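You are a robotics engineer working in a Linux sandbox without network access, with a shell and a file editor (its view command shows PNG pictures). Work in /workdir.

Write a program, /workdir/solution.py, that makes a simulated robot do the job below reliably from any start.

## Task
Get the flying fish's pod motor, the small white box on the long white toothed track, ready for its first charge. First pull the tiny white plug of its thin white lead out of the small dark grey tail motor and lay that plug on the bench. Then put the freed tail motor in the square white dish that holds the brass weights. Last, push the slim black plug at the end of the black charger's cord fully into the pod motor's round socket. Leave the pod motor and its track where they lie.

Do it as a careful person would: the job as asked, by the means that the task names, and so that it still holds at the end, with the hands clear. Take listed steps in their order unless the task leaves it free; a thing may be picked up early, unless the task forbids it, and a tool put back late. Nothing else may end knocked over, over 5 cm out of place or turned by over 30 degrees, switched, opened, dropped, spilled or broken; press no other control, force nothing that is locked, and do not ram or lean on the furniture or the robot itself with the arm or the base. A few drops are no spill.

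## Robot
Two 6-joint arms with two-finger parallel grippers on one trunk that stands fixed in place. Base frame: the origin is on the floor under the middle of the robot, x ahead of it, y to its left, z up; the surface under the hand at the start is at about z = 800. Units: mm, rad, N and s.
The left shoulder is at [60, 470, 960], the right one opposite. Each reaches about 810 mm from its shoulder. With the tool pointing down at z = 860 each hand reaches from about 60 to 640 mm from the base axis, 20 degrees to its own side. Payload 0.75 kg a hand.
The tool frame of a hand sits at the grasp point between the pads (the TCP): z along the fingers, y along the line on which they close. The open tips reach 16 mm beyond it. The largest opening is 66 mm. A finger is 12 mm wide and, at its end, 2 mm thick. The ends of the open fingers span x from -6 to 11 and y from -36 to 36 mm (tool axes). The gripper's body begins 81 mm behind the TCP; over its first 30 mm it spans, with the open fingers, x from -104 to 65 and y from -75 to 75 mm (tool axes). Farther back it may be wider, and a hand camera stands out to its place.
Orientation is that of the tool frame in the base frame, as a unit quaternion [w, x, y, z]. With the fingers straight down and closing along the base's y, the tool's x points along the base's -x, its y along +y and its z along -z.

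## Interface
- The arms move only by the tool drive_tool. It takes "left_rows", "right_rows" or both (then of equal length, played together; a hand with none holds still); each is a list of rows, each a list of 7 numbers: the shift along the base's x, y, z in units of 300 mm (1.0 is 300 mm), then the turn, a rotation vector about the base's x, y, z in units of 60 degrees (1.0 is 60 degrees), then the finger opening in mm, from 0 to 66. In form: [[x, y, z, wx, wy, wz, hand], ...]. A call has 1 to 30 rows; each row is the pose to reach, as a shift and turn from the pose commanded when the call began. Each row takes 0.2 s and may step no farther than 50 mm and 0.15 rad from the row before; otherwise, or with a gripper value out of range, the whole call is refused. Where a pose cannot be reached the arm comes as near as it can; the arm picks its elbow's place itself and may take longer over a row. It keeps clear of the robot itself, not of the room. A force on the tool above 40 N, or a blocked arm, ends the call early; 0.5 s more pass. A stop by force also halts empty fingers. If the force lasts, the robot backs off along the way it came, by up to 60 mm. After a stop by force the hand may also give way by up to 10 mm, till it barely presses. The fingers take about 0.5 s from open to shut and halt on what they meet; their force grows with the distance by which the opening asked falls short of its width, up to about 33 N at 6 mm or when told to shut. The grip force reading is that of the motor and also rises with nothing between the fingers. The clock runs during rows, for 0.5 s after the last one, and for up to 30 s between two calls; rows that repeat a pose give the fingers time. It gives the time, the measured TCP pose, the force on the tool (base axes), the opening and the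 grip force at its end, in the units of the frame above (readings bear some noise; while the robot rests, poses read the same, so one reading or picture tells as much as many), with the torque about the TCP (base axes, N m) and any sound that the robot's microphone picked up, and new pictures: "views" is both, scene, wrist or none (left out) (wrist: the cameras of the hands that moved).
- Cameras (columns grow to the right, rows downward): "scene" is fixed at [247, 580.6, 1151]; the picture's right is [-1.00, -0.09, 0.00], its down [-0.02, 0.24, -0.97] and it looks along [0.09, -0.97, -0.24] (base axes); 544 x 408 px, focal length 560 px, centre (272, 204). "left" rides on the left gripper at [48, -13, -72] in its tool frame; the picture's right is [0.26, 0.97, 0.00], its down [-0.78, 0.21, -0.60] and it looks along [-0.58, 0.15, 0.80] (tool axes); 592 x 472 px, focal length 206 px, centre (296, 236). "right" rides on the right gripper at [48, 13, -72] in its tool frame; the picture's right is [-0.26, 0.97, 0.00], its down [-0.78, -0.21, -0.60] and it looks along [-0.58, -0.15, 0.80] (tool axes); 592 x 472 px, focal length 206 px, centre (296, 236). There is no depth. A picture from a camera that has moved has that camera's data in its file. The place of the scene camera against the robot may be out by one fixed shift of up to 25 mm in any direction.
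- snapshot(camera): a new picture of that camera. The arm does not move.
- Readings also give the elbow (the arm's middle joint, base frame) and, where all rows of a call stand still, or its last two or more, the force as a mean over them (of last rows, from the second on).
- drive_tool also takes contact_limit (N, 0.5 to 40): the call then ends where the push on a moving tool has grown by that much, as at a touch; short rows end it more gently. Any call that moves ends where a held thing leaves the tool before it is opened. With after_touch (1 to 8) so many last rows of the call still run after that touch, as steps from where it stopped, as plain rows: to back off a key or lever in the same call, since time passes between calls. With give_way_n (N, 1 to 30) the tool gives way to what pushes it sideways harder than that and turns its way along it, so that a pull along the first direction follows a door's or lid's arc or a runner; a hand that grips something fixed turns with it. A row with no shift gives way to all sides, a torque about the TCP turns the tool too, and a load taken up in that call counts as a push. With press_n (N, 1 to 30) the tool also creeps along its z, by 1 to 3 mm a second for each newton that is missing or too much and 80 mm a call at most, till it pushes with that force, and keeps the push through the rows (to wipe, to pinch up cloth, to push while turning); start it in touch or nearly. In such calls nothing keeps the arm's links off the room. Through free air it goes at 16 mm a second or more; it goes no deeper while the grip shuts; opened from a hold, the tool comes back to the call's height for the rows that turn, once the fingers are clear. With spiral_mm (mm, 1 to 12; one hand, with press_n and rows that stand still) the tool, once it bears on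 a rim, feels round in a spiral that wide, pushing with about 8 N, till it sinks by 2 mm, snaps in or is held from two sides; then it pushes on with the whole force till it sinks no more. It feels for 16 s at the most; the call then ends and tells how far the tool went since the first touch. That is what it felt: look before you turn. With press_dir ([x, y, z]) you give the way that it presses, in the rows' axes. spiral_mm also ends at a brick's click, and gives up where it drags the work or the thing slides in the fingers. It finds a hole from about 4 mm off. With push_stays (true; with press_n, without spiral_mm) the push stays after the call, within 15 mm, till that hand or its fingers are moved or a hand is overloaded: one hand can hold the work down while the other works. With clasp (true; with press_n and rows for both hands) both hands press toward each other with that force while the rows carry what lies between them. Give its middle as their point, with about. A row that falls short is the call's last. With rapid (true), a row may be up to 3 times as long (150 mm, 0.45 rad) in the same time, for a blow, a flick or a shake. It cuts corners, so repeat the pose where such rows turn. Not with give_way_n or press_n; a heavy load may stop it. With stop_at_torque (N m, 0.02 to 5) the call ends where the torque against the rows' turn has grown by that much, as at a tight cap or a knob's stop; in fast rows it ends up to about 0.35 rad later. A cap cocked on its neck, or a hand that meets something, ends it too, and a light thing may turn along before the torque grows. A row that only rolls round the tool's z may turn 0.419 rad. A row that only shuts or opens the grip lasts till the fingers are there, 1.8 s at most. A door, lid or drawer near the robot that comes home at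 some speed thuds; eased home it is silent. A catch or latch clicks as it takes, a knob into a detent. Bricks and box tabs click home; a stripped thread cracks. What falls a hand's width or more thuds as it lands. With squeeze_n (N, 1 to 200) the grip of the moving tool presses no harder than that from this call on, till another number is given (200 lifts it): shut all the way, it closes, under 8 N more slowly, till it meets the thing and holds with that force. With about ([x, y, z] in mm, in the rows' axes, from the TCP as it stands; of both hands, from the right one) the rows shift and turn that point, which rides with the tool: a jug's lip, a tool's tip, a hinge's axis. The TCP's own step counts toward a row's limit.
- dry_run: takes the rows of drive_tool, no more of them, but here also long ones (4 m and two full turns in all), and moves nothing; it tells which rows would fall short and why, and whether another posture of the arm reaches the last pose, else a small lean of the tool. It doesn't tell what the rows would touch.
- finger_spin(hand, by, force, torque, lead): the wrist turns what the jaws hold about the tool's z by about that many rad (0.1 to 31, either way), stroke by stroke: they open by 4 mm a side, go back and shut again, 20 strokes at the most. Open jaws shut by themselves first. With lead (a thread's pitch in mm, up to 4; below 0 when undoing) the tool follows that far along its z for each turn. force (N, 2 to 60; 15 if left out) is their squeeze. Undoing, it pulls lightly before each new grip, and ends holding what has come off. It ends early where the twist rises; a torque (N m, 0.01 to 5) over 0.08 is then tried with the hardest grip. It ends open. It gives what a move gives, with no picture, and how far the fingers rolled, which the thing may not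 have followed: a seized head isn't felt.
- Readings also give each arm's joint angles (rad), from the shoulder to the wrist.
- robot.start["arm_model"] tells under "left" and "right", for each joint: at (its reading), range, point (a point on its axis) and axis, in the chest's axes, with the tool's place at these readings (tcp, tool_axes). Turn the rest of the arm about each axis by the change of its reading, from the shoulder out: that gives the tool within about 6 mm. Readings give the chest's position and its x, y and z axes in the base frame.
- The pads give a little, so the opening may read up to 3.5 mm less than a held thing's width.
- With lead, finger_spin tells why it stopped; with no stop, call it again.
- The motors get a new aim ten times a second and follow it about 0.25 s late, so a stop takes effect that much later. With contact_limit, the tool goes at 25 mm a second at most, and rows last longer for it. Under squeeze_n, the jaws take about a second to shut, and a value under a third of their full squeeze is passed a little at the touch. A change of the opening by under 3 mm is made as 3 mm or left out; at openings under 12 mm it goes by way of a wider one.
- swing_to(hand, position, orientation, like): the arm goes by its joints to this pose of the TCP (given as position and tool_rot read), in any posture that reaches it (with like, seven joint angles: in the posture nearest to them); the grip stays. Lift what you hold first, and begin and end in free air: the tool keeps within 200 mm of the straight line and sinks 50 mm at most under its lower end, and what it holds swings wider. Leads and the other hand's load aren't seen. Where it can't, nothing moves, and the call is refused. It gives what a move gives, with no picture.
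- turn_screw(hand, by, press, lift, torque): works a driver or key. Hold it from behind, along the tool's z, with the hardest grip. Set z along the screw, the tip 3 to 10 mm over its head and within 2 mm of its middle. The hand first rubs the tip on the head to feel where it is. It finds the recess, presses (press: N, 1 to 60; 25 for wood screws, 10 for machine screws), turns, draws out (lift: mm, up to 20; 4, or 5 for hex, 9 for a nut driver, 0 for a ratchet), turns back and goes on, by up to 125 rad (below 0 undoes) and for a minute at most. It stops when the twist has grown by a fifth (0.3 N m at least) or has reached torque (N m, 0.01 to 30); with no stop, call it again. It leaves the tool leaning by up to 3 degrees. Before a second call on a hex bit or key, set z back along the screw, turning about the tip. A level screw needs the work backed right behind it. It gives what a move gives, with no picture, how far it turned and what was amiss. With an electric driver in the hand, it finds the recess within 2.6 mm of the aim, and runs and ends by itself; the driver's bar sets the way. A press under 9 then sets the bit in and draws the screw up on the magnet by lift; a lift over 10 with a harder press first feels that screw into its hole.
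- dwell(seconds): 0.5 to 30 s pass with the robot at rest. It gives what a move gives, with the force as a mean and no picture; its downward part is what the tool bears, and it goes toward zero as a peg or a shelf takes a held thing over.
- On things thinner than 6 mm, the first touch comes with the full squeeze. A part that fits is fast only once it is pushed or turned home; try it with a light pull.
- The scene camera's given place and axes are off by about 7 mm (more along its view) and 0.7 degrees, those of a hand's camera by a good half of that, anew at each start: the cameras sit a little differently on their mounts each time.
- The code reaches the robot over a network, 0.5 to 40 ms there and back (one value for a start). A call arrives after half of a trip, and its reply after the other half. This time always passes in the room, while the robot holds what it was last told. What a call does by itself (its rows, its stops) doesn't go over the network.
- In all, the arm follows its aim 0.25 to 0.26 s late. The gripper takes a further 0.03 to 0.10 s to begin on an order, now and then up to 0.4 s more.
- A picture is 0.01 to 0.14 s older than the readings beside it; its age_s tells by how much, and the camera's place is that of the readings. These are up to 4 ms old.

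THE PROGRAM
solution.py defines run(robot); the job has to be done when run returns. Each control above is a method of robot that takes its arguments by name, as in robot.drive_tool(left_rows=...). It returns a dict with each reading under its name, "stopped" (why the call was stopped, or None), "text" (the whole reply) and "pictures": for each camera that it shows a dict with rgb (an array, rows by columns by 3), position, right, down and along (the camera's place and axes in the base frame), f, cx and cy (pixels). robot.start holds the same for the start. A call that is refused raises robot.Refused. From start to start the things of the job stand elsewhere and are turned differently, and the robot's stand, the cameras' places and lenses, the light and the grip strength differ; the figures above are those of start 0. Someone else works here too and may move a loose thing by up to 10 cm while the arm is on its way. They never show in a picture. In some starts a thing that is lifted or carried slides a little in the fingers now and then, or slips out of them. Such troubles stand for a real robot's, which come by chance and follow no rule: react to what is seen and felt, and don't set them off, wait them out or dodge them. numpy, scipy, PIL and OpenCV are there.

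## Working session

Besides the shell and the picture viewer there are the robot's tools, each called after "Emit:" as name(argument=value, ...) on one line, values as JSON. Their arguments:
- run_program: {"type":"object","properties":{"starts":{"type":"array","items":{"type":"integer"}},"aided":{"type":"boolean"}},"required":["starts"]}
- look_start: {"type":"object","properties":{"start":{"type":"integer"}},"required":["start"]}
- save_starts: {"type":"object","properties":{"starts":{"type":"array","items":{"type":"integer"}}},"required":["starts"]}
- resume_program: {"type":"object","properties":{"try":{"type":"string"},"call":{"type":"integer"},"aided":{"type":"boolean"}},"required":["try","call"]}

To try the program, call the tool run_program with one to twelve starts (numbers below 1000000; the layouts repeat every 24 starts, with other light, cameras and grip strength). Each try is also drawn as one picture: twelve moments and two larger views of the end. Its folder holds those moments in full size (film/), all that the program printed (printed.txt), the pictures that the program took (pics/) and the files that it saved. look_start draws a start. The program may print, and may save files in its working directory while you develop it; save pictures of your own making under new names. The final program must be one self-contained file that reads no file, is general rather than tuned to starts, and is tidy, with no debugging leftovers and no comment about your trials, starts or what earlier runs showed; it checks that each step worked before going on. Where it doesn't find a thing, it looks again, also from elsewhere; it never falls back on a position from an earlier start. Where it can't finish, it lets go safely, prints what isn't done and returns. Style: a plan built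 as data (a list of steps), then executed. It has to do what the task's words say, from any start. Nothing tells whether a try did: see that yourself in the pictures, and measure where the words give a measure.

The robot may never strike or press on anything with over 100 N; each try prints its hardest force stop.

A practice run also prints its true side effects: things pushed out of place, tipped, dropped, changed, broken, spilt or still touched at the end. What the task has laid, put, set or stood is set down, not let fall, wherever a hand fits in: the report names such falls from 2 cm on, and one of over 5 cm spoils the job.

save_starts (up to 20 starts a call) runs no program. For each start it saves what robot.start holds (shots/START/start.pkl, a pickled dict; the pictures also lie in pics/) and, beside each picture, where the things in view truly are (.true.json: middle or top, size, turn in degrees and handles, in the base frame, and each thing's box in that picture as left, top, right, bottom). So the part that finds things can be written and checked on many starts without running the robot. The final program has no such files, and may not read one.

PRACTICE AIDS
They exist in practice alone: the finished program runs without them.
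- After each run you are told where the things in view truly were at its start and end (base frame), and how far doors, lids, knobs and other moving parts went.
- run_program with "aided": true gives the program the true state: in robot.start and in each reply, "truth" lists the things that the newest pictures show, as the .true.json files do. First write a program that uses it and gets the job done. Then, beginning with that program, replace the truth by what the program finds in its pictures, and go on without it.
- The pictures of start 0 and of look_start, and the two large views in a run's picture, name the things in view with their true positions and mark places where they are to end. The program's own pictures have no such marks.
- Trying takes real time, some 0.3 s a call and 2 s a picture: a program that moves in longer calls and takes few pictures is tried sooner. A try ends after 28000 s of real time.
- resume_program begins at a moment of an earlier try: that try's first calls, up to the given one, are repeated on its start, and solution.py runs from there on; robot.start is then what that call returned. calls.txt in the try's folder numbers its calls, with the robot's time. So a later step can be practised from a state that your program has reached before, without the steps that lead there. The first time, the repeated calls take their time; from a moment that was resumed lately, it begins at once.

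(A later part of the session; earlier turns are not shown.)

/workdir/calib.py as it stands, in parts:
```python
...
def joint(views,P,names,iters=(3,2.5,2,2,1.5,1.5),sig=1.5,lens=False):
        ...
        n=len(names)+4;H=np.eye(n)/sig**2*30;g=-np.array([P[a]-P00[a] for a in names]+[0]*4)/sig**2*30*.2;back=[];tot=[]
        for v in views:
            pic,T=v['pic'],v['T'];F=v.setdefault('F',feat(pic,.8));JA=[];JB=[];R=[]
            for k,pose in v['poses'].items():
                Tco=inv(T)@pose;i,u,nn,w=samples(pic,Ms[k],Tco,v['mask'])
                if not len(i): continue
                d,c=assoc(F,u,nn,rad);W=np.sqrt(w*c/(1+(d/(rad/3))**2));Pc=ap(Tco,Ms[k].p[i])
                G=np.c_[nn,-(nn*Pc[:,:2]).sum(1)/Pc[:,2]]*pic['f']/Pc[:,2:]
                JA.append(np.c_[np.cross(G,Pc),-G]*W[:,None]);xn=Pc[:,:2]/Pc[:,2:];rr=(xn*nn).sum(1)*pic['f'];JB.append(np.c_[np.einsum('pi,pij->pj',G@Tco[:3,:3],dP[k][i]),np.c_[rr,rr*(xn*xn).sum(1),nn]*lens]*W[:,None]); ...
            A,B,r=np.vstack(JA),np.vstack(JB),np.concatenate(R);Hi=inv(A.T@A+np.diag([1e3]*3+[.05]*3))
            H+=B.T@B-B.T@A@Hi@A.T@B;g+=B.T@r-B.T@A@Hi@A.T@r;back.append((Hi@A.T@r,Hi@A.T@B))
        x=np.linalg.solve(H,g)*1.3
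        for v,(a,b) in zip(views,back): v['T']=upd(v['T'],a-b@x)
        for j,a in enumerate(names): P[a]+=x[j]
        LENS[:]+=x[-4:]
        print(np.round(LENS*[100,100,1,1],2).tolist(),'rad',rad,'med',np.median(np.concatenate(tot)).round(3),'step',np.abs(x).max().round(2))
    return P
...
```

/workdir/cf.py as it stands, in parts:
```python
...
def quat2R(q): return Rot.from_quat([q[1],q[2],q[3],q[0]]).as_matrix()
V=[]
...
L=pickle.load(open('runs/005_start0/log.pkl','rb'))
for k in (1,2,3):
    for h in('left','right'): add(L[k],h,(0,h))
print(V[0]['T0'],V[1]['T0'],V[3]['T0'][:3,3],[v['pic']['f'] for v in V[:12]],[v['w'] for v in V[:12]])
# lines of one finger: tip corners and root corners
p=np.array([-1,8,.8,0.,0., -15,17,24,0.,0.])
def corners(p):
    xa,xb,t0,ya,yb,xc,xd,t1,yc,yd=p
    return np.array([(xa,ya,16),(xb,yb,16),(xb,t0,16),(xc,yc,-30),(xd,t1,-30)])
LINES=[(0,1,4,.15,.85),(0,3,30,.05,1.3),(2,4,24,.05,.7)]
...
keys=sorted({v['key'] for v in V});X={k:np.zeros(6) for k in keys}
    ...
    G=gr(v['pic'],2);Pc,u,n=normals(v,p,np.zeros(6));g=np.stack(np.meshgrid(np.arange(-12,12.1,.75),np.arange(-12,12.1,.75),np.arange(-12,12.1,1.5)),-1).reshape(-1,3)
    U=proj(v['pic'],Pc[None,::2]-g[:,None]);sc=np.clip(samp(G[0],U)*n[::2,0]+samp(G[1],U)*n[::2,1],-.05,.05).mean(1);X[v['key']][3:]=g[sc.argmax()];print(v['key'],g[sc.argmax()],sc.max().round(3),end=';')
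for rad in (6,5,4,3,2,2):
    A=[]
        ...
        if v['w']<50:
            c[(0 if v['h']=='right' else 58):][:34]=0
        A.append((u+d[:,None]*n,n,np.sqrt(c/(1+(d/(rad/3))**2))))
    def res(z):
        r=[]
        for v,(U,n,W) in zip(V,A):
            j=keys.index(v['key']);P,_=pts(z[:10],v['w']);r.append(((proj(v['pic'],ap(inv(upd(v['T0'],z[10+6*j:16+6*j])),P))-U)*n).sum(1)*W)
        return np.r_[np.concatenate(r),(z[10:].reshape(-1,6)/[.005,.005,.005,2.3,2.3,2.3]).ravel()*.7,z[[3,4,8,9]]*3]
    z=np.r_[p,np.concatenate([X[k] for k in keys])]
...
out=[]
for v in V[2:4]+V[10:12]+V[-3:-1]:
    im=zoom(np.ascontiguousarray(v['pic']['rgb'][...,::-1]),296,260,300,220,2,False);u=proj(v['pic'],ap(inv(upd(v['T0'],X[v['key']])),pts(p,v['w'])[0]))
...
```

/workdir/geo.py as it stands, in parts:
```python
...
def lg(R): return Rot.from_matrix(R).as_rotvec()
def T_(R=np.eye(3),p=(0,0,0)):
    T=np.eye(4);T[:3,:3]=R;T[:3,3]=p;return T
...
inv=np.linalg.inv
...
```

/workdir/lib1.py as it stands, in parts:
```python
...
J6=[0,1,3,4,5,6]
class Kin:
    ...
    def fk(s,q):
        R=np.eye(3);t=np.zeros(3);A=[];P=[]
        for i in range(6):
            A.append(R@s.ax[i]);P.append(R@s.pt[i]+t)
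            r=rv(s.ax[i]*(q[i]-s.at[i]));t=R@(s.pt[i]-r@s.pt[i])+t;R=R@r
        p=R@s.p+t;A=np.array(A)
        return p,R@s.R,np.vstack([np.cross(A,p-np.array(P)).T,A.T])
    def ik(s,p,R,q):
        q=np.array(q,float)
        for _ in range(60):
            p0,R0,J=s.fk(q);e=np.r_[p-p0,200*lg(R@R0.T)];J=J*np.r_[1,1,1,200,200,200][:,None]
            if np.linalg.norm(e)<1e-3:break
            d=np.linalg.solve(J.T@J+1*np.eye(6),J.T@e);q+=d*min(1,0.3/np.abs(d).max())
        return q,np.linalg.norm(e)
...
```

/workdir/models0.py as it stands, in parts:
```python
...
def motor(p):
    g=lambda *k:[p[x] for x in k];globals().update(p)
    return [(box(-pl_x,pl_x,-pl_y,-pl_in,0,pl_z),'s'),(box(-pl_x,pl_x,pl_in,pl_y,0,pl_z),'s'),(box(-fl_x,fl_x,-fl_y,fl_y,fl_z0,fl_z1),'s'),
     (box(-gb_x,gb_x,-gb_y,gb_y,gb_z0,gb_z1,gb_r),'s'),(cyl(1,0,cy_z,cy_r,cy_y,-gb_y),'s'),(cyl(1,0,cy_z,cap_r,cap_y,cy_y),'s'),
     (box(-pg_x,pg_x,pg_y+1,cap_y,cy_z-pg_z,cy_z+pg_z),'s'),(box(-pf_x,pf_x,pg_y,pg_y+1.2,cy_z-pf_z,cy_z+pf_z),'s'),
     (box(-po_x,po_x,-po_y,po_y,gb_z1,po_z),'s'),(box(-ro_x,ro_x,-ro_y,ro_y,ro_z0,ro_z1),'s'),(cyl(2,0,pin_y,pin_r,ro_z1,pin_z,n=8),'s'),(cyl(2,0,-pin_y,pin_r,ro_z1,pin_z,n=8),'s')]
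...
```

View /workdir/v/a.png

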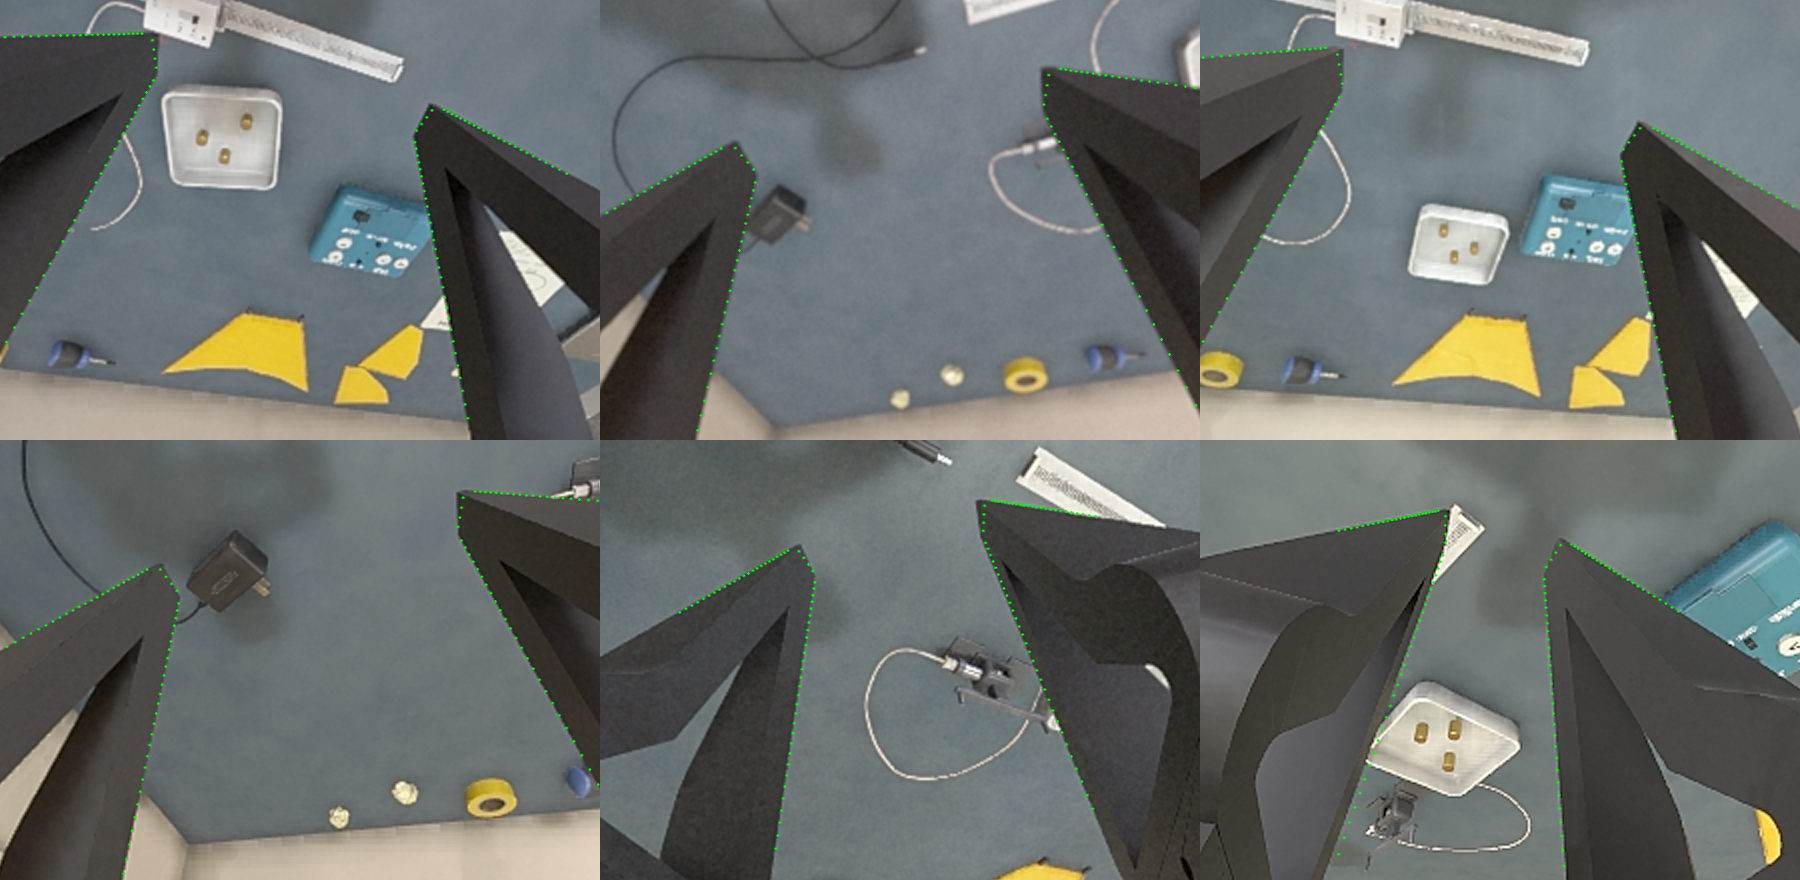

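```bash
cd /workdir && python3 - <<'E'
s=open('cf.py').read()
s=s.replace("for k in (1,2,3):","for k in (1,2,3,4):")
s=s.replace("p=np.array([-1,8,.8,0.,0., -15,17,24,0.,0.])","p=np.array([0,9,.8,0.,11., -15,18,22,0.,11.])")
s=s.replace("xa,xb,t0,ya,yb,xc,xd,t1,yc,yd=p","xa,xb,t0,ya,za,xc,xd,t1,yc,zb=p")
s=s.replace("[(xa,ya,16),(xb,yb,16),(xb,t0,16),(xc,yc,-30),(xd,t1,-30)]","[(xa,ya,za),(xb,ya,zb),(xb,t0+ya,zb),(xc,yc,-30),(xd,t1,-30)]")
s=s.replace("z[[3,4,8,9]]*3]","z[3]*.1,z[8]*.1,(z[4]-z[9])*.1,0]")
s=s.replace("(6,5,4,3,2,2)","(6,6,6,5,5,4,4,3,3,2,2)")
s=s.replace("print(v['key'],g[sc.argmax()],sc.max().round(3),end=';')","")
s=s.replace("c[(0 if v['h']=='right' else 58):][:34]=0","c[(0 if v['h']=='right' else 58):][:34]*=v['w']>40;c[34+12:58]=0;c[58+34+12:]=0")
s=s.replace("V[-3:-1]","V[-3:-1]").replace("print(V[0]['T0']","#")
s+="print([v['w'] for v in V[-8:]])\n"
open('cf.py','w').write(s)
E
python3 cf.py | cut -c1-300
```

```text
6 [-2.83 10.94  1.58  1.57  6.6  -9.35 18.53 17.47  0.85  6.27] 0.288
6 [ -3.76  11.03   3.45   1.57   7.58 -12.99  18.09  20.09   2.34   4.5 ] 0.223
6 [ -3.7   11.5    6.38   1.06   8.03 -15.48  17.96  20.75   3.58   1.22] 0.159
5 [ -3.82  11.51   6.64   0.86   7.4  -16.55  17.98  20.7    4.14   1.27] 0.11
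5 [ -3.91  11.54   6.71   0.83   7.28 -16.81  17.98  20.74   4.27   1.17] 0.105
4 [ -4.    11.52   6.69   0.86   7.06 -16.84  17.99  20.72   4.29   1.25] 0.102
4 [ -4.1   11.49   6.63   0.89   6.73 -16.84  17.98  20.75   4.29   1.33] 0.101
3 [ -4.17  11.46   6.6    0.91   6.61 -16.84  17.95  20.82   4.28   1.43] 0.098
3 [ -4.22  11.44   6.59   0.92   6.48 -16.85  17.95  20.83   4.29   1.48] 0.098
2 [ -4.26  11.4    6.6    0.93   6.43 -16.85  17.92  20.9    4.28   1.56] 0.093
2 [ -4.27  11.38   6.59   0.94   6.37 -16.85  17.91  20.93   4.28   1.62] 0.093
[ 0.   -0.02 -0.1   0.18 -0.02 -0.02] [0.16 0.15 0.27 2.63 2.49 4.4 ]
[[ 0.29 -0.05 -0.4   1.45  1.09  1.3 ]
 [ 0.12 -0.17 -0.2   1.58  3.   -7.21]
 [ 0.05 -0.03 -0.17  1.31  5.06 -2.14]
 [ 0.05  0.11 -0.19  1.77 -5.12  8.68]]
[66.1, 66.1, 45.1, 45.1, 24.9, 24.9, 8.1, 8.1]
```

View /workdir/v/a.png

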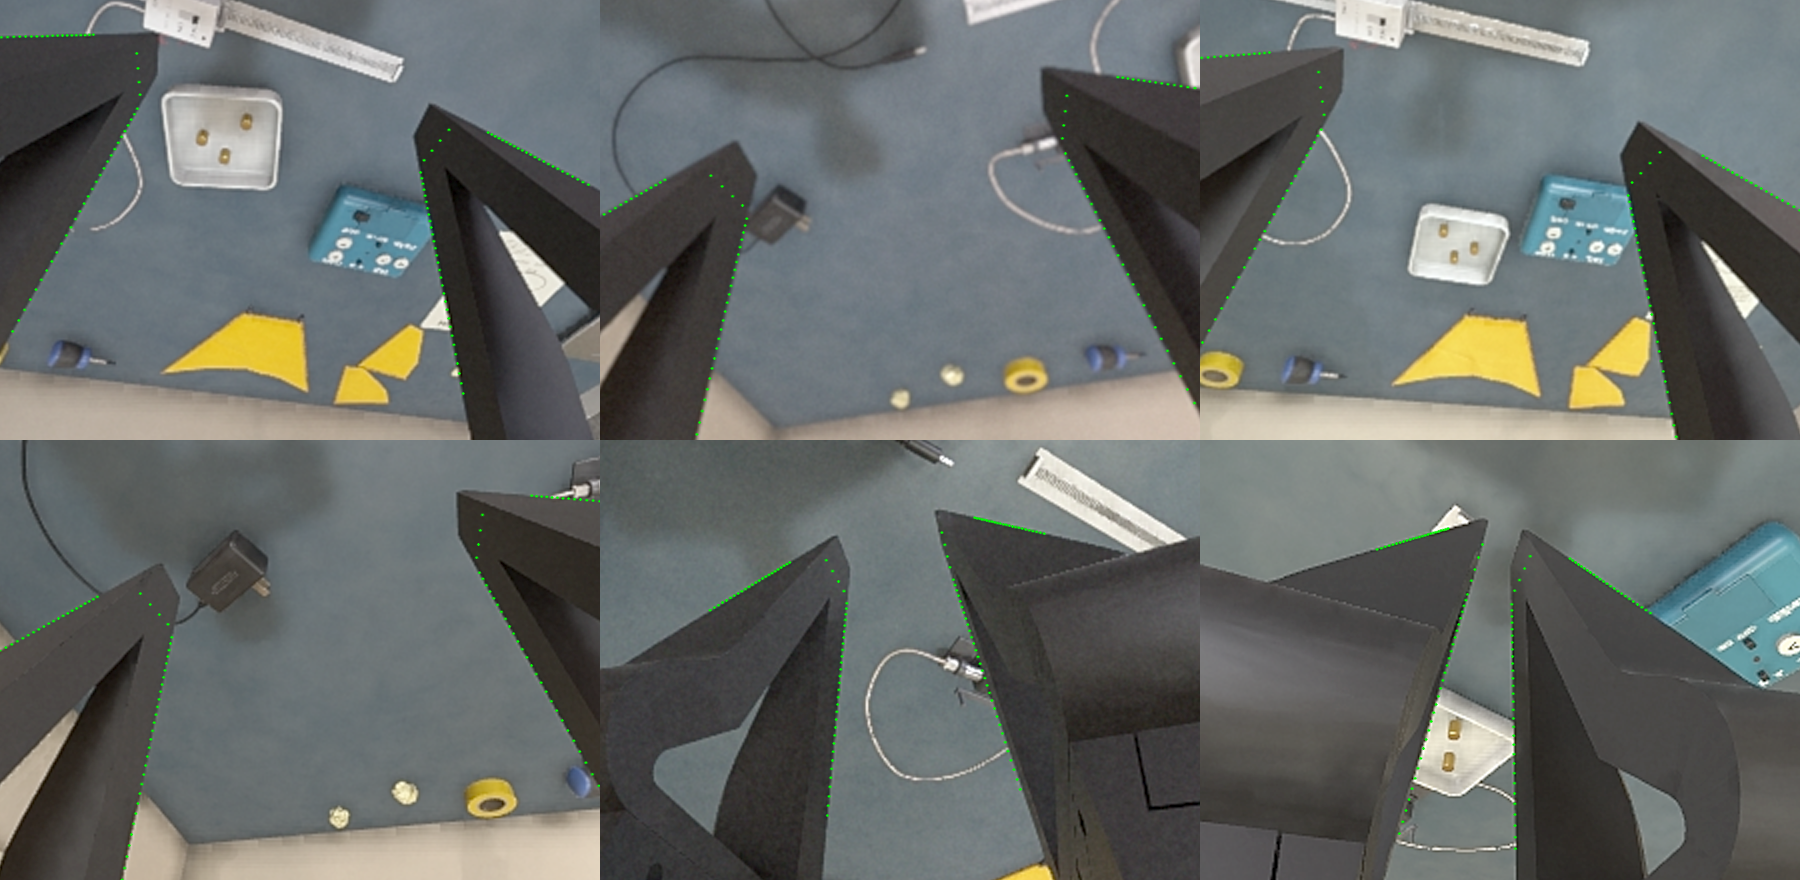

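```bash
cd /workdir && sed -i 's/^p=np.array(\[0,9,.8.*/p=np.array([-.94,8.4,1.4,0.06,16., -16.85,17.9,20.9,4.28,16.])/; s/(6,6,6,5,5,4,4,3,3,2,2)/(4,4,3,3,2,2,2)/' cf.py && echo "pickle.dump({h:upd([v for v in V if v['h']==h][0]['T0'],X[(0,h)]) for h in('left','right')},open('mount0.pkl','wb'));pickle.dump(X,open('mounts.pkl','wb'))" >> cf.py && python3 cf.py | cut -c1-300
cat > an2.py <<'E'
from geo import *
from lib1 import Kin,quat2R,J6
import pickle
np.set_printoptions(precision=2,suppress=True,linewidth=200)
V,P=pickle.load(open('views4.pkl','rb'));M=pickle.load(open('mount0.pkl','rb'));L=pickle.load(open('runs/005_start0/log.pkl','rb'))
print(V[0].keys())
for h in('right','left'):
    K=Kin(L[0],h);A=[];b=[];ks=[]
    for v in V:
        for k,o in enumerate(L):
            if h in o['pictures'] and np.allclose(o['pictures'][h]['position'],v['pic']['position']): break
        else: continue
        Tr=T_(quat2R(o[h+'_tool_rot']),o[h+'_position']);Tt=v['T']@inv(M[h]);q=np.array(o[h+'_joint angles'])[J6]
        e=np.r_[Tt[:3,3]-Tr[:3,3],lg(Tt[:3,:3]@Tr[:3,:3].T)];J=K.fk(q)[2]
        dq=np.linalg.solve(J,e)
        print(h[0],k,e[:3],np.degrees(e[3:]),'dq',np.degrees(dq),'q',q,'lag',np.degrees(K.ik(*o['cmd'][h],q)[0]-q).round(1))
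E
python3 an2.py
```

```text
4 [  0.11   8.62   1.12  -0.28  15.88 -16.06  18.37  19.49   4.1   15.59] 0.105
4 [  0.05   8.19   0.6   -0.23  16.01 -16.13  18.42  19.4    4.15  17.37] 0.109
3 [  0.12   7.96   0.18  -0.24  16.31 -16.16  18.36  19.65   4.16  18.37] 0.104
3 [  0.27   7.81  -0.08  -0.28  16.71 -16.18  18.33  19.77   4.17  19.04] 0.11
2 [  0.27   7.7   -0.32  -0.27  16.85 -16.19  18.26  19.96   4.17  19.54] 0.104
2 [  0.32   7.64  -0.41  -0.28  17.02 -16.19  18.25  19.99   4.17  19.82] 0.102
2 [  0.38   7.63  -0.39  -0.3   17.18 -16.19  18.25  19.98   4.17  19.87] 0.102
[-0.    0.11 -0.19 -0.31  0.07  0.05] [0.18 0.3  0.33 2.91 2.38 4.61]
[[ 0.29 -0.05 -0.39  1.52  1.58  0.25]
 [ 0.11 -0.19 -0.13  1.57  3.38 -8.21]
 [-0.03 -0.02 -0.23  1.35  5.23 -2.99]
 [ 0.13  0.01 -0.14  1.87 -4.62  7.72]]
[66.1, 66.1, 45.1, 45.1, 24.9, 24.9, 8.1, 8.1]
dict_keys(['pic', 'T', 'mask', 'poses', 'id'])
r 7 [ 1.87 -4.69 -0.56] [ 2.13  4.12 -1.21] dq [-2.05  1.42 -2.13  4.18  3.21 -1.45] q [ 0.59  0.65  1.18  0.16  1.23 -1.02] lag [ 0.5  0.1 -0.7 -0.7 -0.5  0.3]
r 8 [ 6.55 -0.04  6.37] [ 3.39  2.7  -0.64] dq [-1.62  1.43 -2.34  3.16  3.82 -0.53] q [ 0.38  0.6   1.58  0.86  0.93 -1.72] lag [ 0.2 -2.2 -0.  -0.4 -1.2  0.5]
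r 9 [ 4.92 -1.42  4.5 ] [ 3.07  3.21 -0.44] dq [-1.79  1.48 -2.24  3.72  3.75 -1.14] q [ 0.45  0.58  1.46  0.69  0.97 -1.46] lag [ 0.5 -2.1 -0.7 -0.8 -0.5  0.5]
r 10 [ 1.78 -4.01  7.28] [2.65 3.17 0.34] dq [-1.45  1.98 -3.63  3.27  4.3  -0.08] q [ 0.41  0.95  0.81  0.59  1.61 -1.91] lag [ 0.1 -0.7  0.4 -0.6 -1.5 -0.6]
r 11 [ 7.1  -2.27 -0.22] [ 3.22  2.68 -1.23] dq [-2.16  1.01 -1.22  8.4   3.21 -6.25] q [ 0.57  0.39  1.94  0.9   0.27 -1.11] lag [ 0.5 -1.5 -0.2 -2.5 -1.1  2.7]
r 12 [ 5.63 -5.79 -3.34] [ 2.46  3.31 -1.44] dq [-2.19  1.   -1.    7.09  2.29 -4.65] q [ 0.6   0.41  1.73  0.39  0.45 -0.58] lag [ 0.7  0.4 -1.2 -2.7  0.2  3.1]
r 13 [ 13.83 -19.1   -3.2 ] [ 0.29  2.37 -4.3 ] dq [-2.93  0.36 -1.11  5.76  0.93 -3.84] q [ 0.86  0.42  1.85 -1.    0.51  1.49] lag [-0.   0.2 -0.9  1.4  0.5 -1.3]
r 21 [ 2.3  -7.12  0.91] [ 0.61  3.75 -1.45] dq [-2.    0.2  -0.4   3.69  2.18 -1.58] q [ 0.93  0.54  1.39  0.14  1.09 -0.7 ] lag [ 0.7  0.6 -1.3 -1.2 -0.1  0.9]
r 22 [6.72 0.44 5.72] [ 2.01  3.29 -1.24] dq [-1.8   0.7  -1.49  2.55  3.39 -0.17] q [ 0.76  0.44  1.86  0.99  0.61 -1.58] lag [ 0.2 -2.   0.3  0.2 -1.5  0.1]
r 23 [ 5.05 -2.46  3.35] [ 1.84  3.68 -1.07] dq [-2.07  0.61 -0.93  4.47  3.07 -2.24] q [ 0.82  0.43  1.74  0.69  0.67 -1.23] lag [ 0.4 -1.6 -1.2 -0.9 -0.2  1. ]
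r 24 [ 16.01 -13.17  -5.09] [-0.47  1.8  -4.25] dq [-2.36  0.52 -0.41  5.26  1.19 -3.03] q [ 1.03  0.33  2.03 -0.7   0.16  0.82] lag [ 0.3 -1.3 -0.6 -0.2  0.5  0.4]
r 25 [ 3.82 -2.83  8.6 ] [ 1.76  3.59 -0.27] dq [-1.71  0.85 -1.82  2.97  3.76 -0.72] q [ 0.7   0.67  1.33  0.66  1.24 -1.81] lag [ 0.1 -0.3 -0.1 -0.2 -1.  -0.2]
r 26 [ 12.45 -16.56  -4.14] [-0.85  1.63 -4.15] dq [-2.21 -0.    0.15  2.3   1.49 -0.25] q [ 1.23  0.46  1.71 -0.77  0.81  1.55] lag [-0.1  0.7 -1.6  0.7  0.5 -0.5]
r 27 [ 11.21 -16.5   -4.87] [-0.59  1.97 -3.9 ] dq [-2.17 -0.07  0.29  2.41  1.26 -0.23] q [ 1.19  0.46  1.63 -0.72  0.83  1.44] lag [-0.3  0.8 -1.5  0.6  0.7 -0.6]
r 28 [  3.01 -10.5    1.19] [ 0.82  3.93 -1.18] dq [-2.33 -0.52  0.7   3.79  1.29 -1.87] q [0.99 0.65 1.11 0.   1.38 0.29] lag [-0.1  0.6 -1.6 -0.1  0.8  0.2]
r 29 [ 0.6  -3.41  1.07] [ 1.13  4.06 -2.49] dq [-2.22  1.24 -1.98  3.66  3.5  -1.6 ] q [ 0.59  0.2   1.91  0.01  1.05 -0.12] lag [ 0.3 -1.1 -0.3 -0.5 -0.2  0.8]
r 30 [2.22 1.99 3.41] [ 2.18  2.94 -1.83] dq [-1.44  0.98 -1.6   2.96  3.06 -0.5 ] q [ 0.37  0.16  2.12  0.47  0.8  -1.52] lag [ 0.3  0.3  0.2 -0.3 -1.3  0.5]
r 31 [2.11 1.37 3.81] [ 1.91  3.02 -1.81] dq [-1.46  0.85 -1.59  2.83  3.12 -0.42] q [ 0.44  0.18  2.09  0.47  0.79 -1.45] lag [ 0.7  0.5 -0.5 -0.6 -1.5  1. ]
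r 32 [  7.61 -11.04  -8.63] [ 2.7   3.2  -1.38] dq [ -5.14   1.61  -0.3   22.4   -1.13 -23.15] q [ 0.61  0.01  2.4  -0.16  0.24  0.23] lag [ 0.6 -0.8 -0.2 -3.3 -0.3  3.7]
r 34 [ 1.63 -5.25 -1.29] [ 1.51  4.31 -2.02] dq [-2.81  1.46 -1.7   4.04  2.97 -2.6 ] q [0.59 0.15 1.89 0.   1.13 0.59] lag [-0.1 -0.5 -1.8  0.   1.  -0.2]
l 1 [-1.31 -5.87 -2.39] [ 0.34 -2.53 -2.84] dq [ 1.84 -0.26  0.76 -2.11 -2.07 -0.42] q [ 0.78  0.14  1.73  0.02  1.3  -0.28] lag [ 0.6 -1.   1.2 -1.3 -2.   1.1]
l 36 [-2.64 -6.62 -2.43] [-0.18 -2.86 -2.74] dq [ 1.27  0.08  0.33 -1.71 -1.99 -1.56] q [ 0.92  0.53  1.33  0.27  1.05 -0.75] lag [ 0.9  0.3  0.3 -1.3 -2.5  0.7]
l 37 [-3.61 -6.18 -2.85] [ 0.58 -3.22 -2.52] dq [ 1.45  0.3  -0.27 -2.29 -1.67 -0.89] q [ 0.87  0.53  1.6   0.67  0.69 -1.16] lag [ 0.5 -1.2  0.8 -0.3 -2.9  0.1]
l 38 [ -4.75 -10.6   -0.67] [-0.29 -2.47 -3.76] dq [ 1.09  0.64 -0.05 -3.4  -2.13  0.15] q [ 1.14  0.46  1.71 -0.52  0.48  0.84] lag [ 0.6  0.4 -1.7 -2.2  1.1  2.4]
l 39 [-3.43 -9.15  0.2 ] [-0.07 -2.77 -3.19] dq [ 1.14  0.4   0.03 -2.68 -1.9  -0.51] q [ 1.11  0.52  1.48 -0.29  0.68  0.59] lag [ 0.2  1.4 -1.5 -1.6  0.5  1.4]
l 40 [-3.49 -5.48 -4.03] [ 0.36 -2.99 -2.59] dq [ 1.44  0.1  -0.1  -2.38 -1.28 -1.31] q [ 0.85  0.8   0.99  0.45  1.35 -1.52] lag [ 0.3 -0.4  1.5 -0.3 -3.1 -0.8]
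l 43 [-2.76 -7.51  0.36] [ 0.88 -3.28 -2.84] dq [ 1.28  0.19 -0.13 -2.59 -1.58 -0.92] q [ 0.82  0.55  1.53  0.32  0.52 -0.47] lag [ 0.4  0.8 -0.9 -3.1 -1.6  3.3]
l 44 [-2.31 -7.33  0.33] [ 0.55 -3.3  -2.75] dq [ 1.18  0.03  0.24 -2.1  -1.91 -1.46] q [ 0.84  0.62  1.25  0.19  0.77 -0.31] lag [ 0.7  0.9 -1.1 -2.5 -0.4  2. ]
l 45 [-2.13 -9.46  2.03] [ 0.55 -2.52 -3.29] dq [ 0.97  0.35 -0.3  -2.01 -1.41 -1.38] q [ 0.98  0.59  1.33 -0.36  0.71  0.65] lag [ 0.7 -1.2 -1.1 -2.1  1.2  2.1]
l 46 [-3.26 -6.39 -1.4 ] [ 0.76 -3.5  -2.46] dq [ 1.3  -0.12  0.36 -1.97 -1.93 -1.73] q [ 0.74  0.64  1.26  0.53  0.83 -0.94] lag [ 0.4  0.3 -0.3 -1.2 -1.9  0.8]
```

```bash
cd /workdir && sed -i 's/z\[3\]\*.1,z\[8\]\*.1,(z\[4\]-z\[9\])\*.1,0\]/z[3]*100,(z[2]-1.2)*100,(z[4]-z[9])*100,0]/' cf.py && python3 cf.py | cut -c1-200 | tail -8
mkdir -p src && cat > src/a_geometry.py <<'E'
"""Unplug the tail motor, put it in the dish and plug the charger into the pod motor.

The hand cameras match small solid models to the edges in their pictures. A Kalman filter turns
these matches into the poses of the things and into the errors of the arms' joint readings.
Lengths are in mm and angles in rad; a pose is a 4 x 4 matrix, a twist is (turn, shift).
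"""
import itertools

import cv2
import numpy as np
from numpy.lib.stride_tricks import sliding_window_view
from numpy.linalg import inv, norm
from scipy.ndimage import map_coordinates
from scipy.spatial import ConvexHull
from scipy.spatial.transform import Rotation

BENCH = 800.0
DEG = np.pi / 180
UP = np.array([0.0, 0.0, 1.0])


class Trouble(Exception):
    """A step did not work out."""


# ---------------------------------------------------------------- geometry

def pose(turn=(0, 0, 0), at=(0, 0, 0)):
    """Poses from rotation vectors and places; leading axes broadcast."""
    turn, at = np.broadcast_arrays(np.asarray(turn, float), np.asarray(at, float))
    result = np.zeros(turn.shape[:-1] + (4, 4))
    rotations = Rotation.from_rotvec(turn.reshape(-1, 3).copy()).as_matrix()
    result[..., :3, :3] = rotations.reshape(turn.shape + (3,))
    result[..., :3, 3] = at
    result[..., 3, 3] = 1
    return result


def shift(x=0.0, y=0.0, z=0.0):
    return pose(at=(x, y, z))


def upright(x, y, z, yaw):
    x, y, z, yaw = np.broadcast_arrays(x, y, z, yaw)
    return pose(yaw[..., None] * UP, np.stack([x, y, z], -1))


def place(poses):
    return poses[..., :3, 3]


def yaw_of(poses):
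    return np.arctan2(poses[..., 1, 0], poses[..., 0, 0])


def turn_of(poses):
    rotations = Rotation.from_matrix(poses[..., :3, :3].reshape(-1, 3, 3))
    return rotations.as_rotvec().reshape(poses.shape[:-2] + (3,))


def twist_of(poses):
    return np.concatenate([turn_of(poses), place(poses)], -1)


def nudged(poses, twist):
    return poses @ pose(twist[..., :3], twist[..., 3:])


def apply(poses, points):
    return np.asarray(points) @ np.swapaxes(poses[..., :3, :3], -1, -2) + place(poses)[..., None, :]


def wrap(angle):
    return (angle + np.pi) % (2 * np.pi) - np.pi


def spread(turns, shifts):
    """Covariance of a twist from deviations in degrees and mm."""
    return np.diag(np.r_[np.ones(3) * turns * DEG, np.ones(3) * shifts] ** 2)


def grid(*axes):
    return [values.ravel() for values in np.meshgrid(*axes, indexing="ij")]

E
cat > src/b_shapes.py <<'E'

# ---------------------------------------------------------------- shapes

DARK, PLAIN, BRIGHT, UNSEEN = -1, 0, 1, None


def box(xs, ys, zs, rounding=0.0):
    signs = np.array(list(itertools.product((-1, 1), repeat=3)))
    corners = np.array(list(itertools.product(xs, ys, zs)), float)
    if not rounding:
        return corners
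    fan = (signs[1:] + 1) / norm(signs[1:] + 1, axis=1)[:, None]
    return (corners[:, None] + rounding * signs[:, None] * (fan - 1)).reshape(-1, 3)


def rod(axis, centre, ends, radii, sides=20):
    angles = np.arange(sides) * 2 * np.pi / sides
    circle = np.c_[np.cos(angles), np.sin(angles)]
    return np.vstack([np.insert(centre + radius * circle, axis, end, axis=1)
                      for end, radius in zip(ends, np.ones(2) * radii)])


def rounded_square(half, radius, height):
    arc = np.linspace(0, np.pi / 2, 5)
    corner = np.c_[half - radius * (1 - np.cos(arc)), half - radius * (1 - np.sin(arc)), [height] * 5]
    return np.vstack([corner * (x, y, 1) for x in (1, -1) for y in (1, -1)])


def about(half):
    return -half, half


class Shape:
    """Convex parts, each with its tone against its surroundings, sampled along their edges."""

    def __init__(self, parts, step=1.5, creases=True, keep=None):
        self.parts = [points for points, _ in parts]
        self.faces, rows = [], []
        for index, (points, tone) in enumerate(parts):
            hull = ConvexHull(points)
            normals = hull.equations[:, :3]
            self.faces.append(np.unique(hull.equations.round(4), axis=0))
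            for face, corner in itertools.product(range(len(normals)), range(3)):
                other = hull.neighbors[face, corner]
                if tone is UNSEEN or other < face or normals[face] @ normals[other] > 0.9995:
                    continue
                start, end = points[np.delete(hull.simplices[face], corner)]
                length = norm(end - start)
                count = max(1, round(length / step))
                for share in (np.arange(count) + 0.5) / count:
                    rows.append([*start + share * (end - start), *(end - start) / count,
                                 *normals[face], *normals[other], index, tone])
        rows = np.array([row for row in rows if keep is None or keep(*row[:3])])
        self.point, self.along, self.side_a, self.side_b = np.split(rows[:, :12], 4, axis=1)
        self.part, self.tone = rows[:, 12:].astype(int).T
        self.crease = creases & (np.sum(self.side_a * self.side_b, 1) < 0.6)
        self.middle = self.point.mean(0)

    def edges_seen(self, eye):
        """Indices of the edge samples that show from this point, and which of them are outlines."""
        sight = self.point - eye
        reach = norm(sight, axis=1)
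        facing_a, facing_b = (-np.sum(sight * side, 1) / reach for side in (self.side_a, self.side_b))
        outline = facing_a * facing_b < 0
        seen = np.flatnonzero(outline | self.crease & (np.minimum(facing_a, facing_b) > 0.1))
        for index, faces in enumerate(self.faces):
            rate = sight[seen] @ faces[:, :3].T + 1e-9
            cut = -(faces[:, :3] @ eye + faces[:, 3] + 0.05) / rate
            enters = np.where(rate < 0, cut, -np.inf).max(1)
            leaves = np.where(rate > 0, cut, np.inf).min(1)
            seen = seen[(enters >= np.minimum(leaves, 1)) | (self.part[seen] == index)]
        return seen, outline[seen]


# Each thing's frame lies on the surface under it, with y along its length.
CAN_HEIGHT, GEARBOX_WIDTH, MOTOR_FOOT = 16.5, 21.3, (16.0, 38.0)
MOTOR_PARTS = [
    (box(about(16), (-38, -11.7), (0, 0.5)), PLAIN),
    (box(about(16), (11.7, 38), (0, 0.5)), PLAIN),
    (box(about(10.8), about(15.1), (1, 4.3)), PLAIN),
    (box(about(GEARBOX_WIDTH / 2), about(13.9), (5.5, 26), 4.2), PLAIN),
    (rod(1, (0, CAN_HEIGHT), (-28.3, -13.9), 4.9), PLAIN),
    (rod(1, (0, CAN_HEIGHT), (-33.7, -28.3), 6.3), PLAIN),
    (box(about(3.6), about(5.6), (26, 41.2)), PLAIN),
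    (box(about(3.2), about(40.4), (42.5, 43.5)), PLAIN),
    (rod(2, (0, 37), (43.5, 56.7), 1.5, 8), PLAIN),
    (rod(2, (0, -37), (43.5, 56.7), 1.5, 8), PLAIN)]
LEAD_PLUG_PARTS = [
    (box(about(3.1), (-42, -33.7), (14.7, 18.3)), BRIGHT),
    (box(about(3.8), (-43.1, -41.9), (14.3, 18.7)), BRIGHT)]

SOCKET = np.array([-6.7, -24.8, 28.7])
POD_PARTS = [
    (box((-15.2, 14.6), (SOCKET[1], 20.7), (19.5, 38.4)), BRIGHT),
    (box((-15.2, 14.6), (-18, 20.7), (6, 19.5)), UNSEEN),
    (box(about(12), about(27), (2, 13)), UNSEEN),
    (rod(1, SOCKET[::2], SOCKET[1] + np.array([-0.1, 0]), 3.2), DARK),
    (box((-5.5, -0.9), (6.6, 9.9), (38.4, 44.2)), DARK),
    (box(about(11.1), about(170), (0, 0.3)), BRIGHT)]

PLUG_RADIUS, PLUG_SHOULDER, PLUG_TIP = 4.5, 11.7, 20.7
PLUG_PARTS = [
    (rod(1, (0, PLUG_RADIUS), (-9.1, PLUG_SHOULDER), PLUG_RADIUS), DARK),
    (rod(1, (0, PLUG_RADIUS), (PLUG_SHOULDER, PLUG_TIP), 1.4), BRIGHT),
    (rod(1, (0, PLUG_RADIUS), (-18.8, -9.1), (3.3, 4.25)), DARK)]

DISH_FLOOR, DISH_RIM, DISH_INSIDE = 4.0, 22.0, 44.5
DISH_PARTS = [(np.vstack([rounded_square(50, 10.8, DISH_RIM), rounded_square(47.4, 11.2, 0)]), BRIGHT)]

WEIGHT_RADIUS, WEIGHT_HEIGHT = 5.5, 14.0
WEIGHT_PARTS = [(rod(2, (0, 0), (0, WEIGHT_HEIGHT), WEIGHT_RADIUS), DARK)]


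def on_pod_outline(x, y, z):
    """Leaves out the cut ends of the track and the seam between the two halves of the box."""
    return abs(y) < 169 and not (abs(z - 19.5) < 0.1 and y > -20)


SHAPES = {
    "plugged motor": Shape(MOTOR_PARTS + LEAD_PLUG_PARTS),
    "motor": Shape(MOTOR_PARTS),
    "pod": Shape(POD_PARTS, keep=on_pod_outline),
    "plug": Shape(PLUG_PARTS, step=1.0),
    "dish": Shape(DISH_PARTS, step=2.5),
    "weight": Shape(WEIGHT_PARTS, creases=False)}

# The hand in its tool frame; a finger's y counts outward from its pad.
TIP = np.array([3.9, 0.0, 16.0])
FINGER_END = np.array([(-0.5, 0, 16), (8.3, 0, 16), (-0.5, 1.2, 16), (8.3, 1.2, 16),
                       (-16.3, 4.2, -30), (18.3, 4.2, -30), (-16.3, 20.3, -30), (18.3, 20.3, -30)])
KNUCKLE = np.vstack([box((-17, 24), (3, 26), (-22, -30)), box(about(30), (4, 34), (-56, -81))])
HAND_BODY = [box(about(22), about(75), (-81, -112)), box((43, 67), about(30), (-65, -89)),
             box((-108, -22), about(24), (-108, -150)), box(about(36), about(36), (-112, -200))]


def pair(points, opening):
    return [(points + (0, opening / 2, 0)) * (1, side, 1) for side in (1, -1)]


def hand_parts(opening):
    return pair(FINGER_END, opening) + pair(KNUCKLE, opening) + HAND_BODY

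E
cat > src/c_vision.py <<'E'

# ---------------------------------------------------------------- pictures

def sample(image, pixels):
    return map_coordinates(image, [pixels[..., 1], pixels[..., 0]], order=1)


class View:
    """One picture of a hand camera. Poses given to it are in the camera's frame."""

    DIRECTIONS = 16
    BORDER = 64

    def __init__(self, picture):
        self.rgb = picture["rgb"].astype(np.float32)
        self.focal = picture["f"]
        self.centre = np.array([picture["cx"], picture["cy"]]) - 0.5
        self.grey = self.rgb.mean(2)
        self.fine = self.slopes(0.8)
        self.coarse = self.direction_maps()
        self.cover([])

    def slopes(self, blur):
        """Gradients of brightness and of tint, relative to the brightness around."""
        around = 2 * (cv2.GaussianBlur(self.grey, (0, 0), 6) + 15)
        tint = self.rgb @ np.float32([1.5, -0.9, -0.6])
        layers = cv2.GaussianBlur(self.grey, (0, 0), blur), cv2.GaussianBlur(tint, (0, 0), blur + 0.4)
        return [cv2.Sobel(layer, -1, dx, 1 - dx, ksize=1) / around for layer in layers for dx in (1, 0)]

    @staticmethod
    def strength(slopes, normal, tone):
        """How clearly an edge with this outward normal and tone shows in these gradients."""
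        parts = []
        for dx, dy in (slopes[:2], slopes[2:]):
            across = dx * normal[..., 0] + dy * normal[..., 1]
            parts.append(across ** 3 / (dx * dx + dy * dy + 1e-9))
        return np.where(tone == PLAIN, np.hypot(*parts), np.maximum(-tone * parts[0], 0))

    def direction_maps(self):
        """Widened edge strength for each direction: first for toned edges, then for plain ones."""
        slopes, maps = self.slopes(1.0), []
        for tone, full in ((BRIGHT, 0.12), (PLAIN, 0.05)):
            layers = []
            for angle in np.arange(self.DIRECTIONS) * 2 * np.pi / self.DIRECTIONS:
                found = self.strength(slopes, np.float32([np.cos(angle), np.sin(angle)]), tone)
                found = cv2.dilate(np.minimum(found / full, 1), np.ones((2, 2)), anchor=(0, 0))
                layers.append(cv2.filter2D(found, -1, np.ones((2, 2)) / 4, anchor=(1, 1)))
            maps += list(layers - 0.7 * cv2.blur(np.mean(layers, 0), (5, 5)))
        return (100 * np.array(maps)).astype(np.int8)

    def project(self, points):
        return points[..., :2] / np.maximum(points[..., 2:], 3) * self.focal + self.centre

    def ray(self, pixels):
        return np.insert((pixels - self.centre) / self.focal, 2, 1, axis=-1)

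    def cover(self, parts):
        """Marks what these convex parts hide."""
        free = np.zeros(self.grey.shape, np.uint8)
        free[1:-1, 1:-1] = 1
        for points in parts:
            if points[:, 2].max() > 3:
                cv2.fillConvexPoly(free, cv2.convexHull(self.project(points).round().astype(np.int32)), 0)
        self.free = cv2.erode(free, np.ones((5, 5))).astype(np.float32)
        self.padded = None

    def edges(self, shape, at):
        """The shape's edge samples: points, pixels, outward normals, tones and weights."""
        seen, outline = shape.edges_seen(place(inv(at)))
        points = apply(at, shape.point[seen])
        pixels = self.project(points)
        run = self.project(apply(at, shape.point[seen] + shape.along[seen])) - pixels
        length = norm(run, axis=1) + 1e-9
        outward = self.project(points + (shape.side_a + shape.side_b)[seen] @ at[:3, :3].T / 10) - pixels
        normals = run[:, ::-1] * (1, -1) / length[:, None]
        normals *= np.sign(np.sum(normals * outward, 1))[:, None]
        weights = np.minimum(length, 3) * (points[:, 2] > 20)
        return shape.point[seen], pixels, normals, shape.tone[seen] * outline, weights

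    def pixel_rates(self, at, points):
        """How the pixels of these points of a thing move with a twist of the thing."""
        there = apply(at, points)
        rates = np.concatenate([np.tile(np.eye(2), (len(there), 1, 1)),
                                -(there[:, :2] / there[:, 2:])[..., None]], 2)
        rates = rates * (self.focal / there[:, 2, None, None]) @ at[:3, :3]
        return np.concatenate([np.cross(points[:, None], rates), rates], 2)

    def slide(self, shape, at, window):
        """Scores of the shape's central edges for all shifts of up to window pixels."""
        points, pixels, normals, tones, weights = self.edges(shape, at)
        spots = pixels.round().astype(int) + self.BORDER - window
        limit = np.array(self.grey.shape[::-1]) + 2 * (self.BORDER - window)
        weights = weights * (norm(points, axis=1) < 70)
        usable = weights * np.all((spots >= 0) & (spots < limit), 1)
        if usable.sum() < 20:
            return np.zeros((2 * window + 1,) * 2)
        if self.padded is None:
            self.padded = np.pad(self.coarse * (self.free > 0), [(0, 0)] + [(self.BORDER,) * 2] * 2)
        picks = np.searchsorted(np.cumsum(usable), np.linspace(0.002, 0.998, 150) * usable.sum())
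        angles = np.arctan2(normals[:, 1], normals[:, 0]) + np.pi * (tones == DARK)
        layers = np.round(angles * self.DIRECTIONS / (2 * np.pi)).astype(int) % self.DIRECTIONS
        layers += self.DIRECTIONS * (tones == PLAIN)
        windows = sliding_window_view(self.padded, (2 * window + 1,) * 2, axis=(1, 2))
        total = windows[layers[picks], spots[picks, 1], spots[picks, 0]].sum(0, dtype=np.int16)
        return total * (usable.sum() / weights.sum() / (100 * len(picks)))

    def nearest_edges(self, pixels, normals, tones, radius):
        """For each sample, the distance along its normal to the best edge, and that edge's strength."""
        steps = np.arange(-radius - 0.5, radius + 0.6, 0.5)
        line = pixels[:, None] + steps[:, None] * normals[:, None]
        found = self.strength([sample(s, line) for s in self.fine], normals[:, None], tones[:, None])
        before, middle, after = found[:, :-2], found[:, 1:-1], found[:, 2:]
        merit = np.minimum(middle, 0.06 + 0.15 * middle) * np.exp(-(steps[1:-1] / radius) ** 2)
        merit *= (middle >= before) & (middle > after)
        best = np.arange(len(pixels)), merit.argmax(1)
        bend = np.minimum(before[best] - 2 * middle[best] + after[best], -1e-9)
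        distance = steps[best[1] + 1] + np.clip((before[best] - after[best]) / bend / 4, -0.5, 0.5)
        return distance, middle[best] * (merit[best] > 0)

    def refine(self, shape, at, guess, doubt):
        """Draws the shape onto the edges; gives a Match, or None if too little of it shows."""
        for radius in (5, 4, 3, 2.5, 2, 1.5, 1.5):
            edges = self.edges(shape, at)
            shows = (sample(self.free, edges[1]) > 0.99) & (edges[4] > 0)
            points, pixels, normals, tones, weights = (values[shows] for values in edges)
            if weights.sum() < 25:
                return None
            distance, strength = self.nearest_edges(pixels, normals, tones, radius)
            clear = np.minimum(strength / np.where(tones == PLAIN, 0.04, 0.08), 1)
            rates = np.einsum("pi,pij->pj", normals, self.pixel_rates(at, points))
            pull, step = inv(doubt) @ twist_of(inv(at) @ guess), np.zeros(6)
            for _ in range(3):
                trust = 0.3 * weights * clear / (1 + (3 * (distance - rates @ step) / radius) ** 2)
                information = rates.T * trust @ rates
                step = np.linalg.solve(information + inv(doubt), rates.T * trust @ distance + pull)
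            at = nudged(at, step)
        hit = weights * clear * np.exp(-(distance - rates @ step) ** 2)
        central = norm(edges[0], axis=1) < 70
        return Match(at, information, hit[central[shows]].sum(), weights[central[shows]].sum(),
                     edges[4][central].sum())

    def match(self, shape, guess, doubt, trials=None):
        """The best Match around a guess of this covariance, or around the given trial poses."""
        if trials is None:
            draws = np.random.default_rng(0).multivariate_normal(np.zeros(6), doubt, 50)
            trials = nudged(guess, draws * (np.arange(50) > 0)[:, None])
        ranked = []
        for at in trials:
            rates = self.pixel_rates(at, shape.middle[None])[0]
            scatter = rates @ doubt @ rates.T + 4 * np.eye(2)
            window = int(min(3.5 * np.sqrt(scatter.diagonal().max()), 40))
            scores = self.slide(shape, at, window)
            best = np.array(np.unravel_index(scores.argmax(), scores.shape))[::-1] - window
            ranked.append((scores.max(), nudged(at, doubt @ rates.T @ inv(scatter) @ best)))
        ranked.sort(key=lambda entry: -entry[0])
        return [at for score, at in ranked if score > 0]


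class Match:
    """A shape's pose in a camera's frame, with the share of its visible edges that were found."""

    def __init__(self, at, information, found, visible, whole):
        self.at, self.information = at, information
        self.quality = found / max(visible, 1)
        self.shown = visible / max(whole, 1)
        self.merit = (found - 0.25 * visible) / max(whole, 1)

E
```

```text
2 [ -0.25   8.05   1.2   -0.    17.03 -16.49  18.29  19.73   4.31  17.03] 0.102
2 [ -0.25   8.04   1.2   -0.    17.04 -16.51  18.28  19.76   4.32  17.04] 0.101
[ 0.01  0.11 -0.19 -0.31  0.07  0.06] [0.19 0.29 0.34 2.9  2.36 4.64]
[[ 0.25 -0.18 -0.34  1.74  1.44  0.29]
 [ 0.17 -0.09 -0.17  1.39  3.46 -8.25]
 [-0.02 -0.05 -0.24  1.35  5.25 -3.  ]
 [ 0.18  0.05 -0.14  1.88 -4.6   7.73]]
[66.1, 66.1, 45.1, 45.1, 24.9, 24.9, 8.1, 8.1]
```

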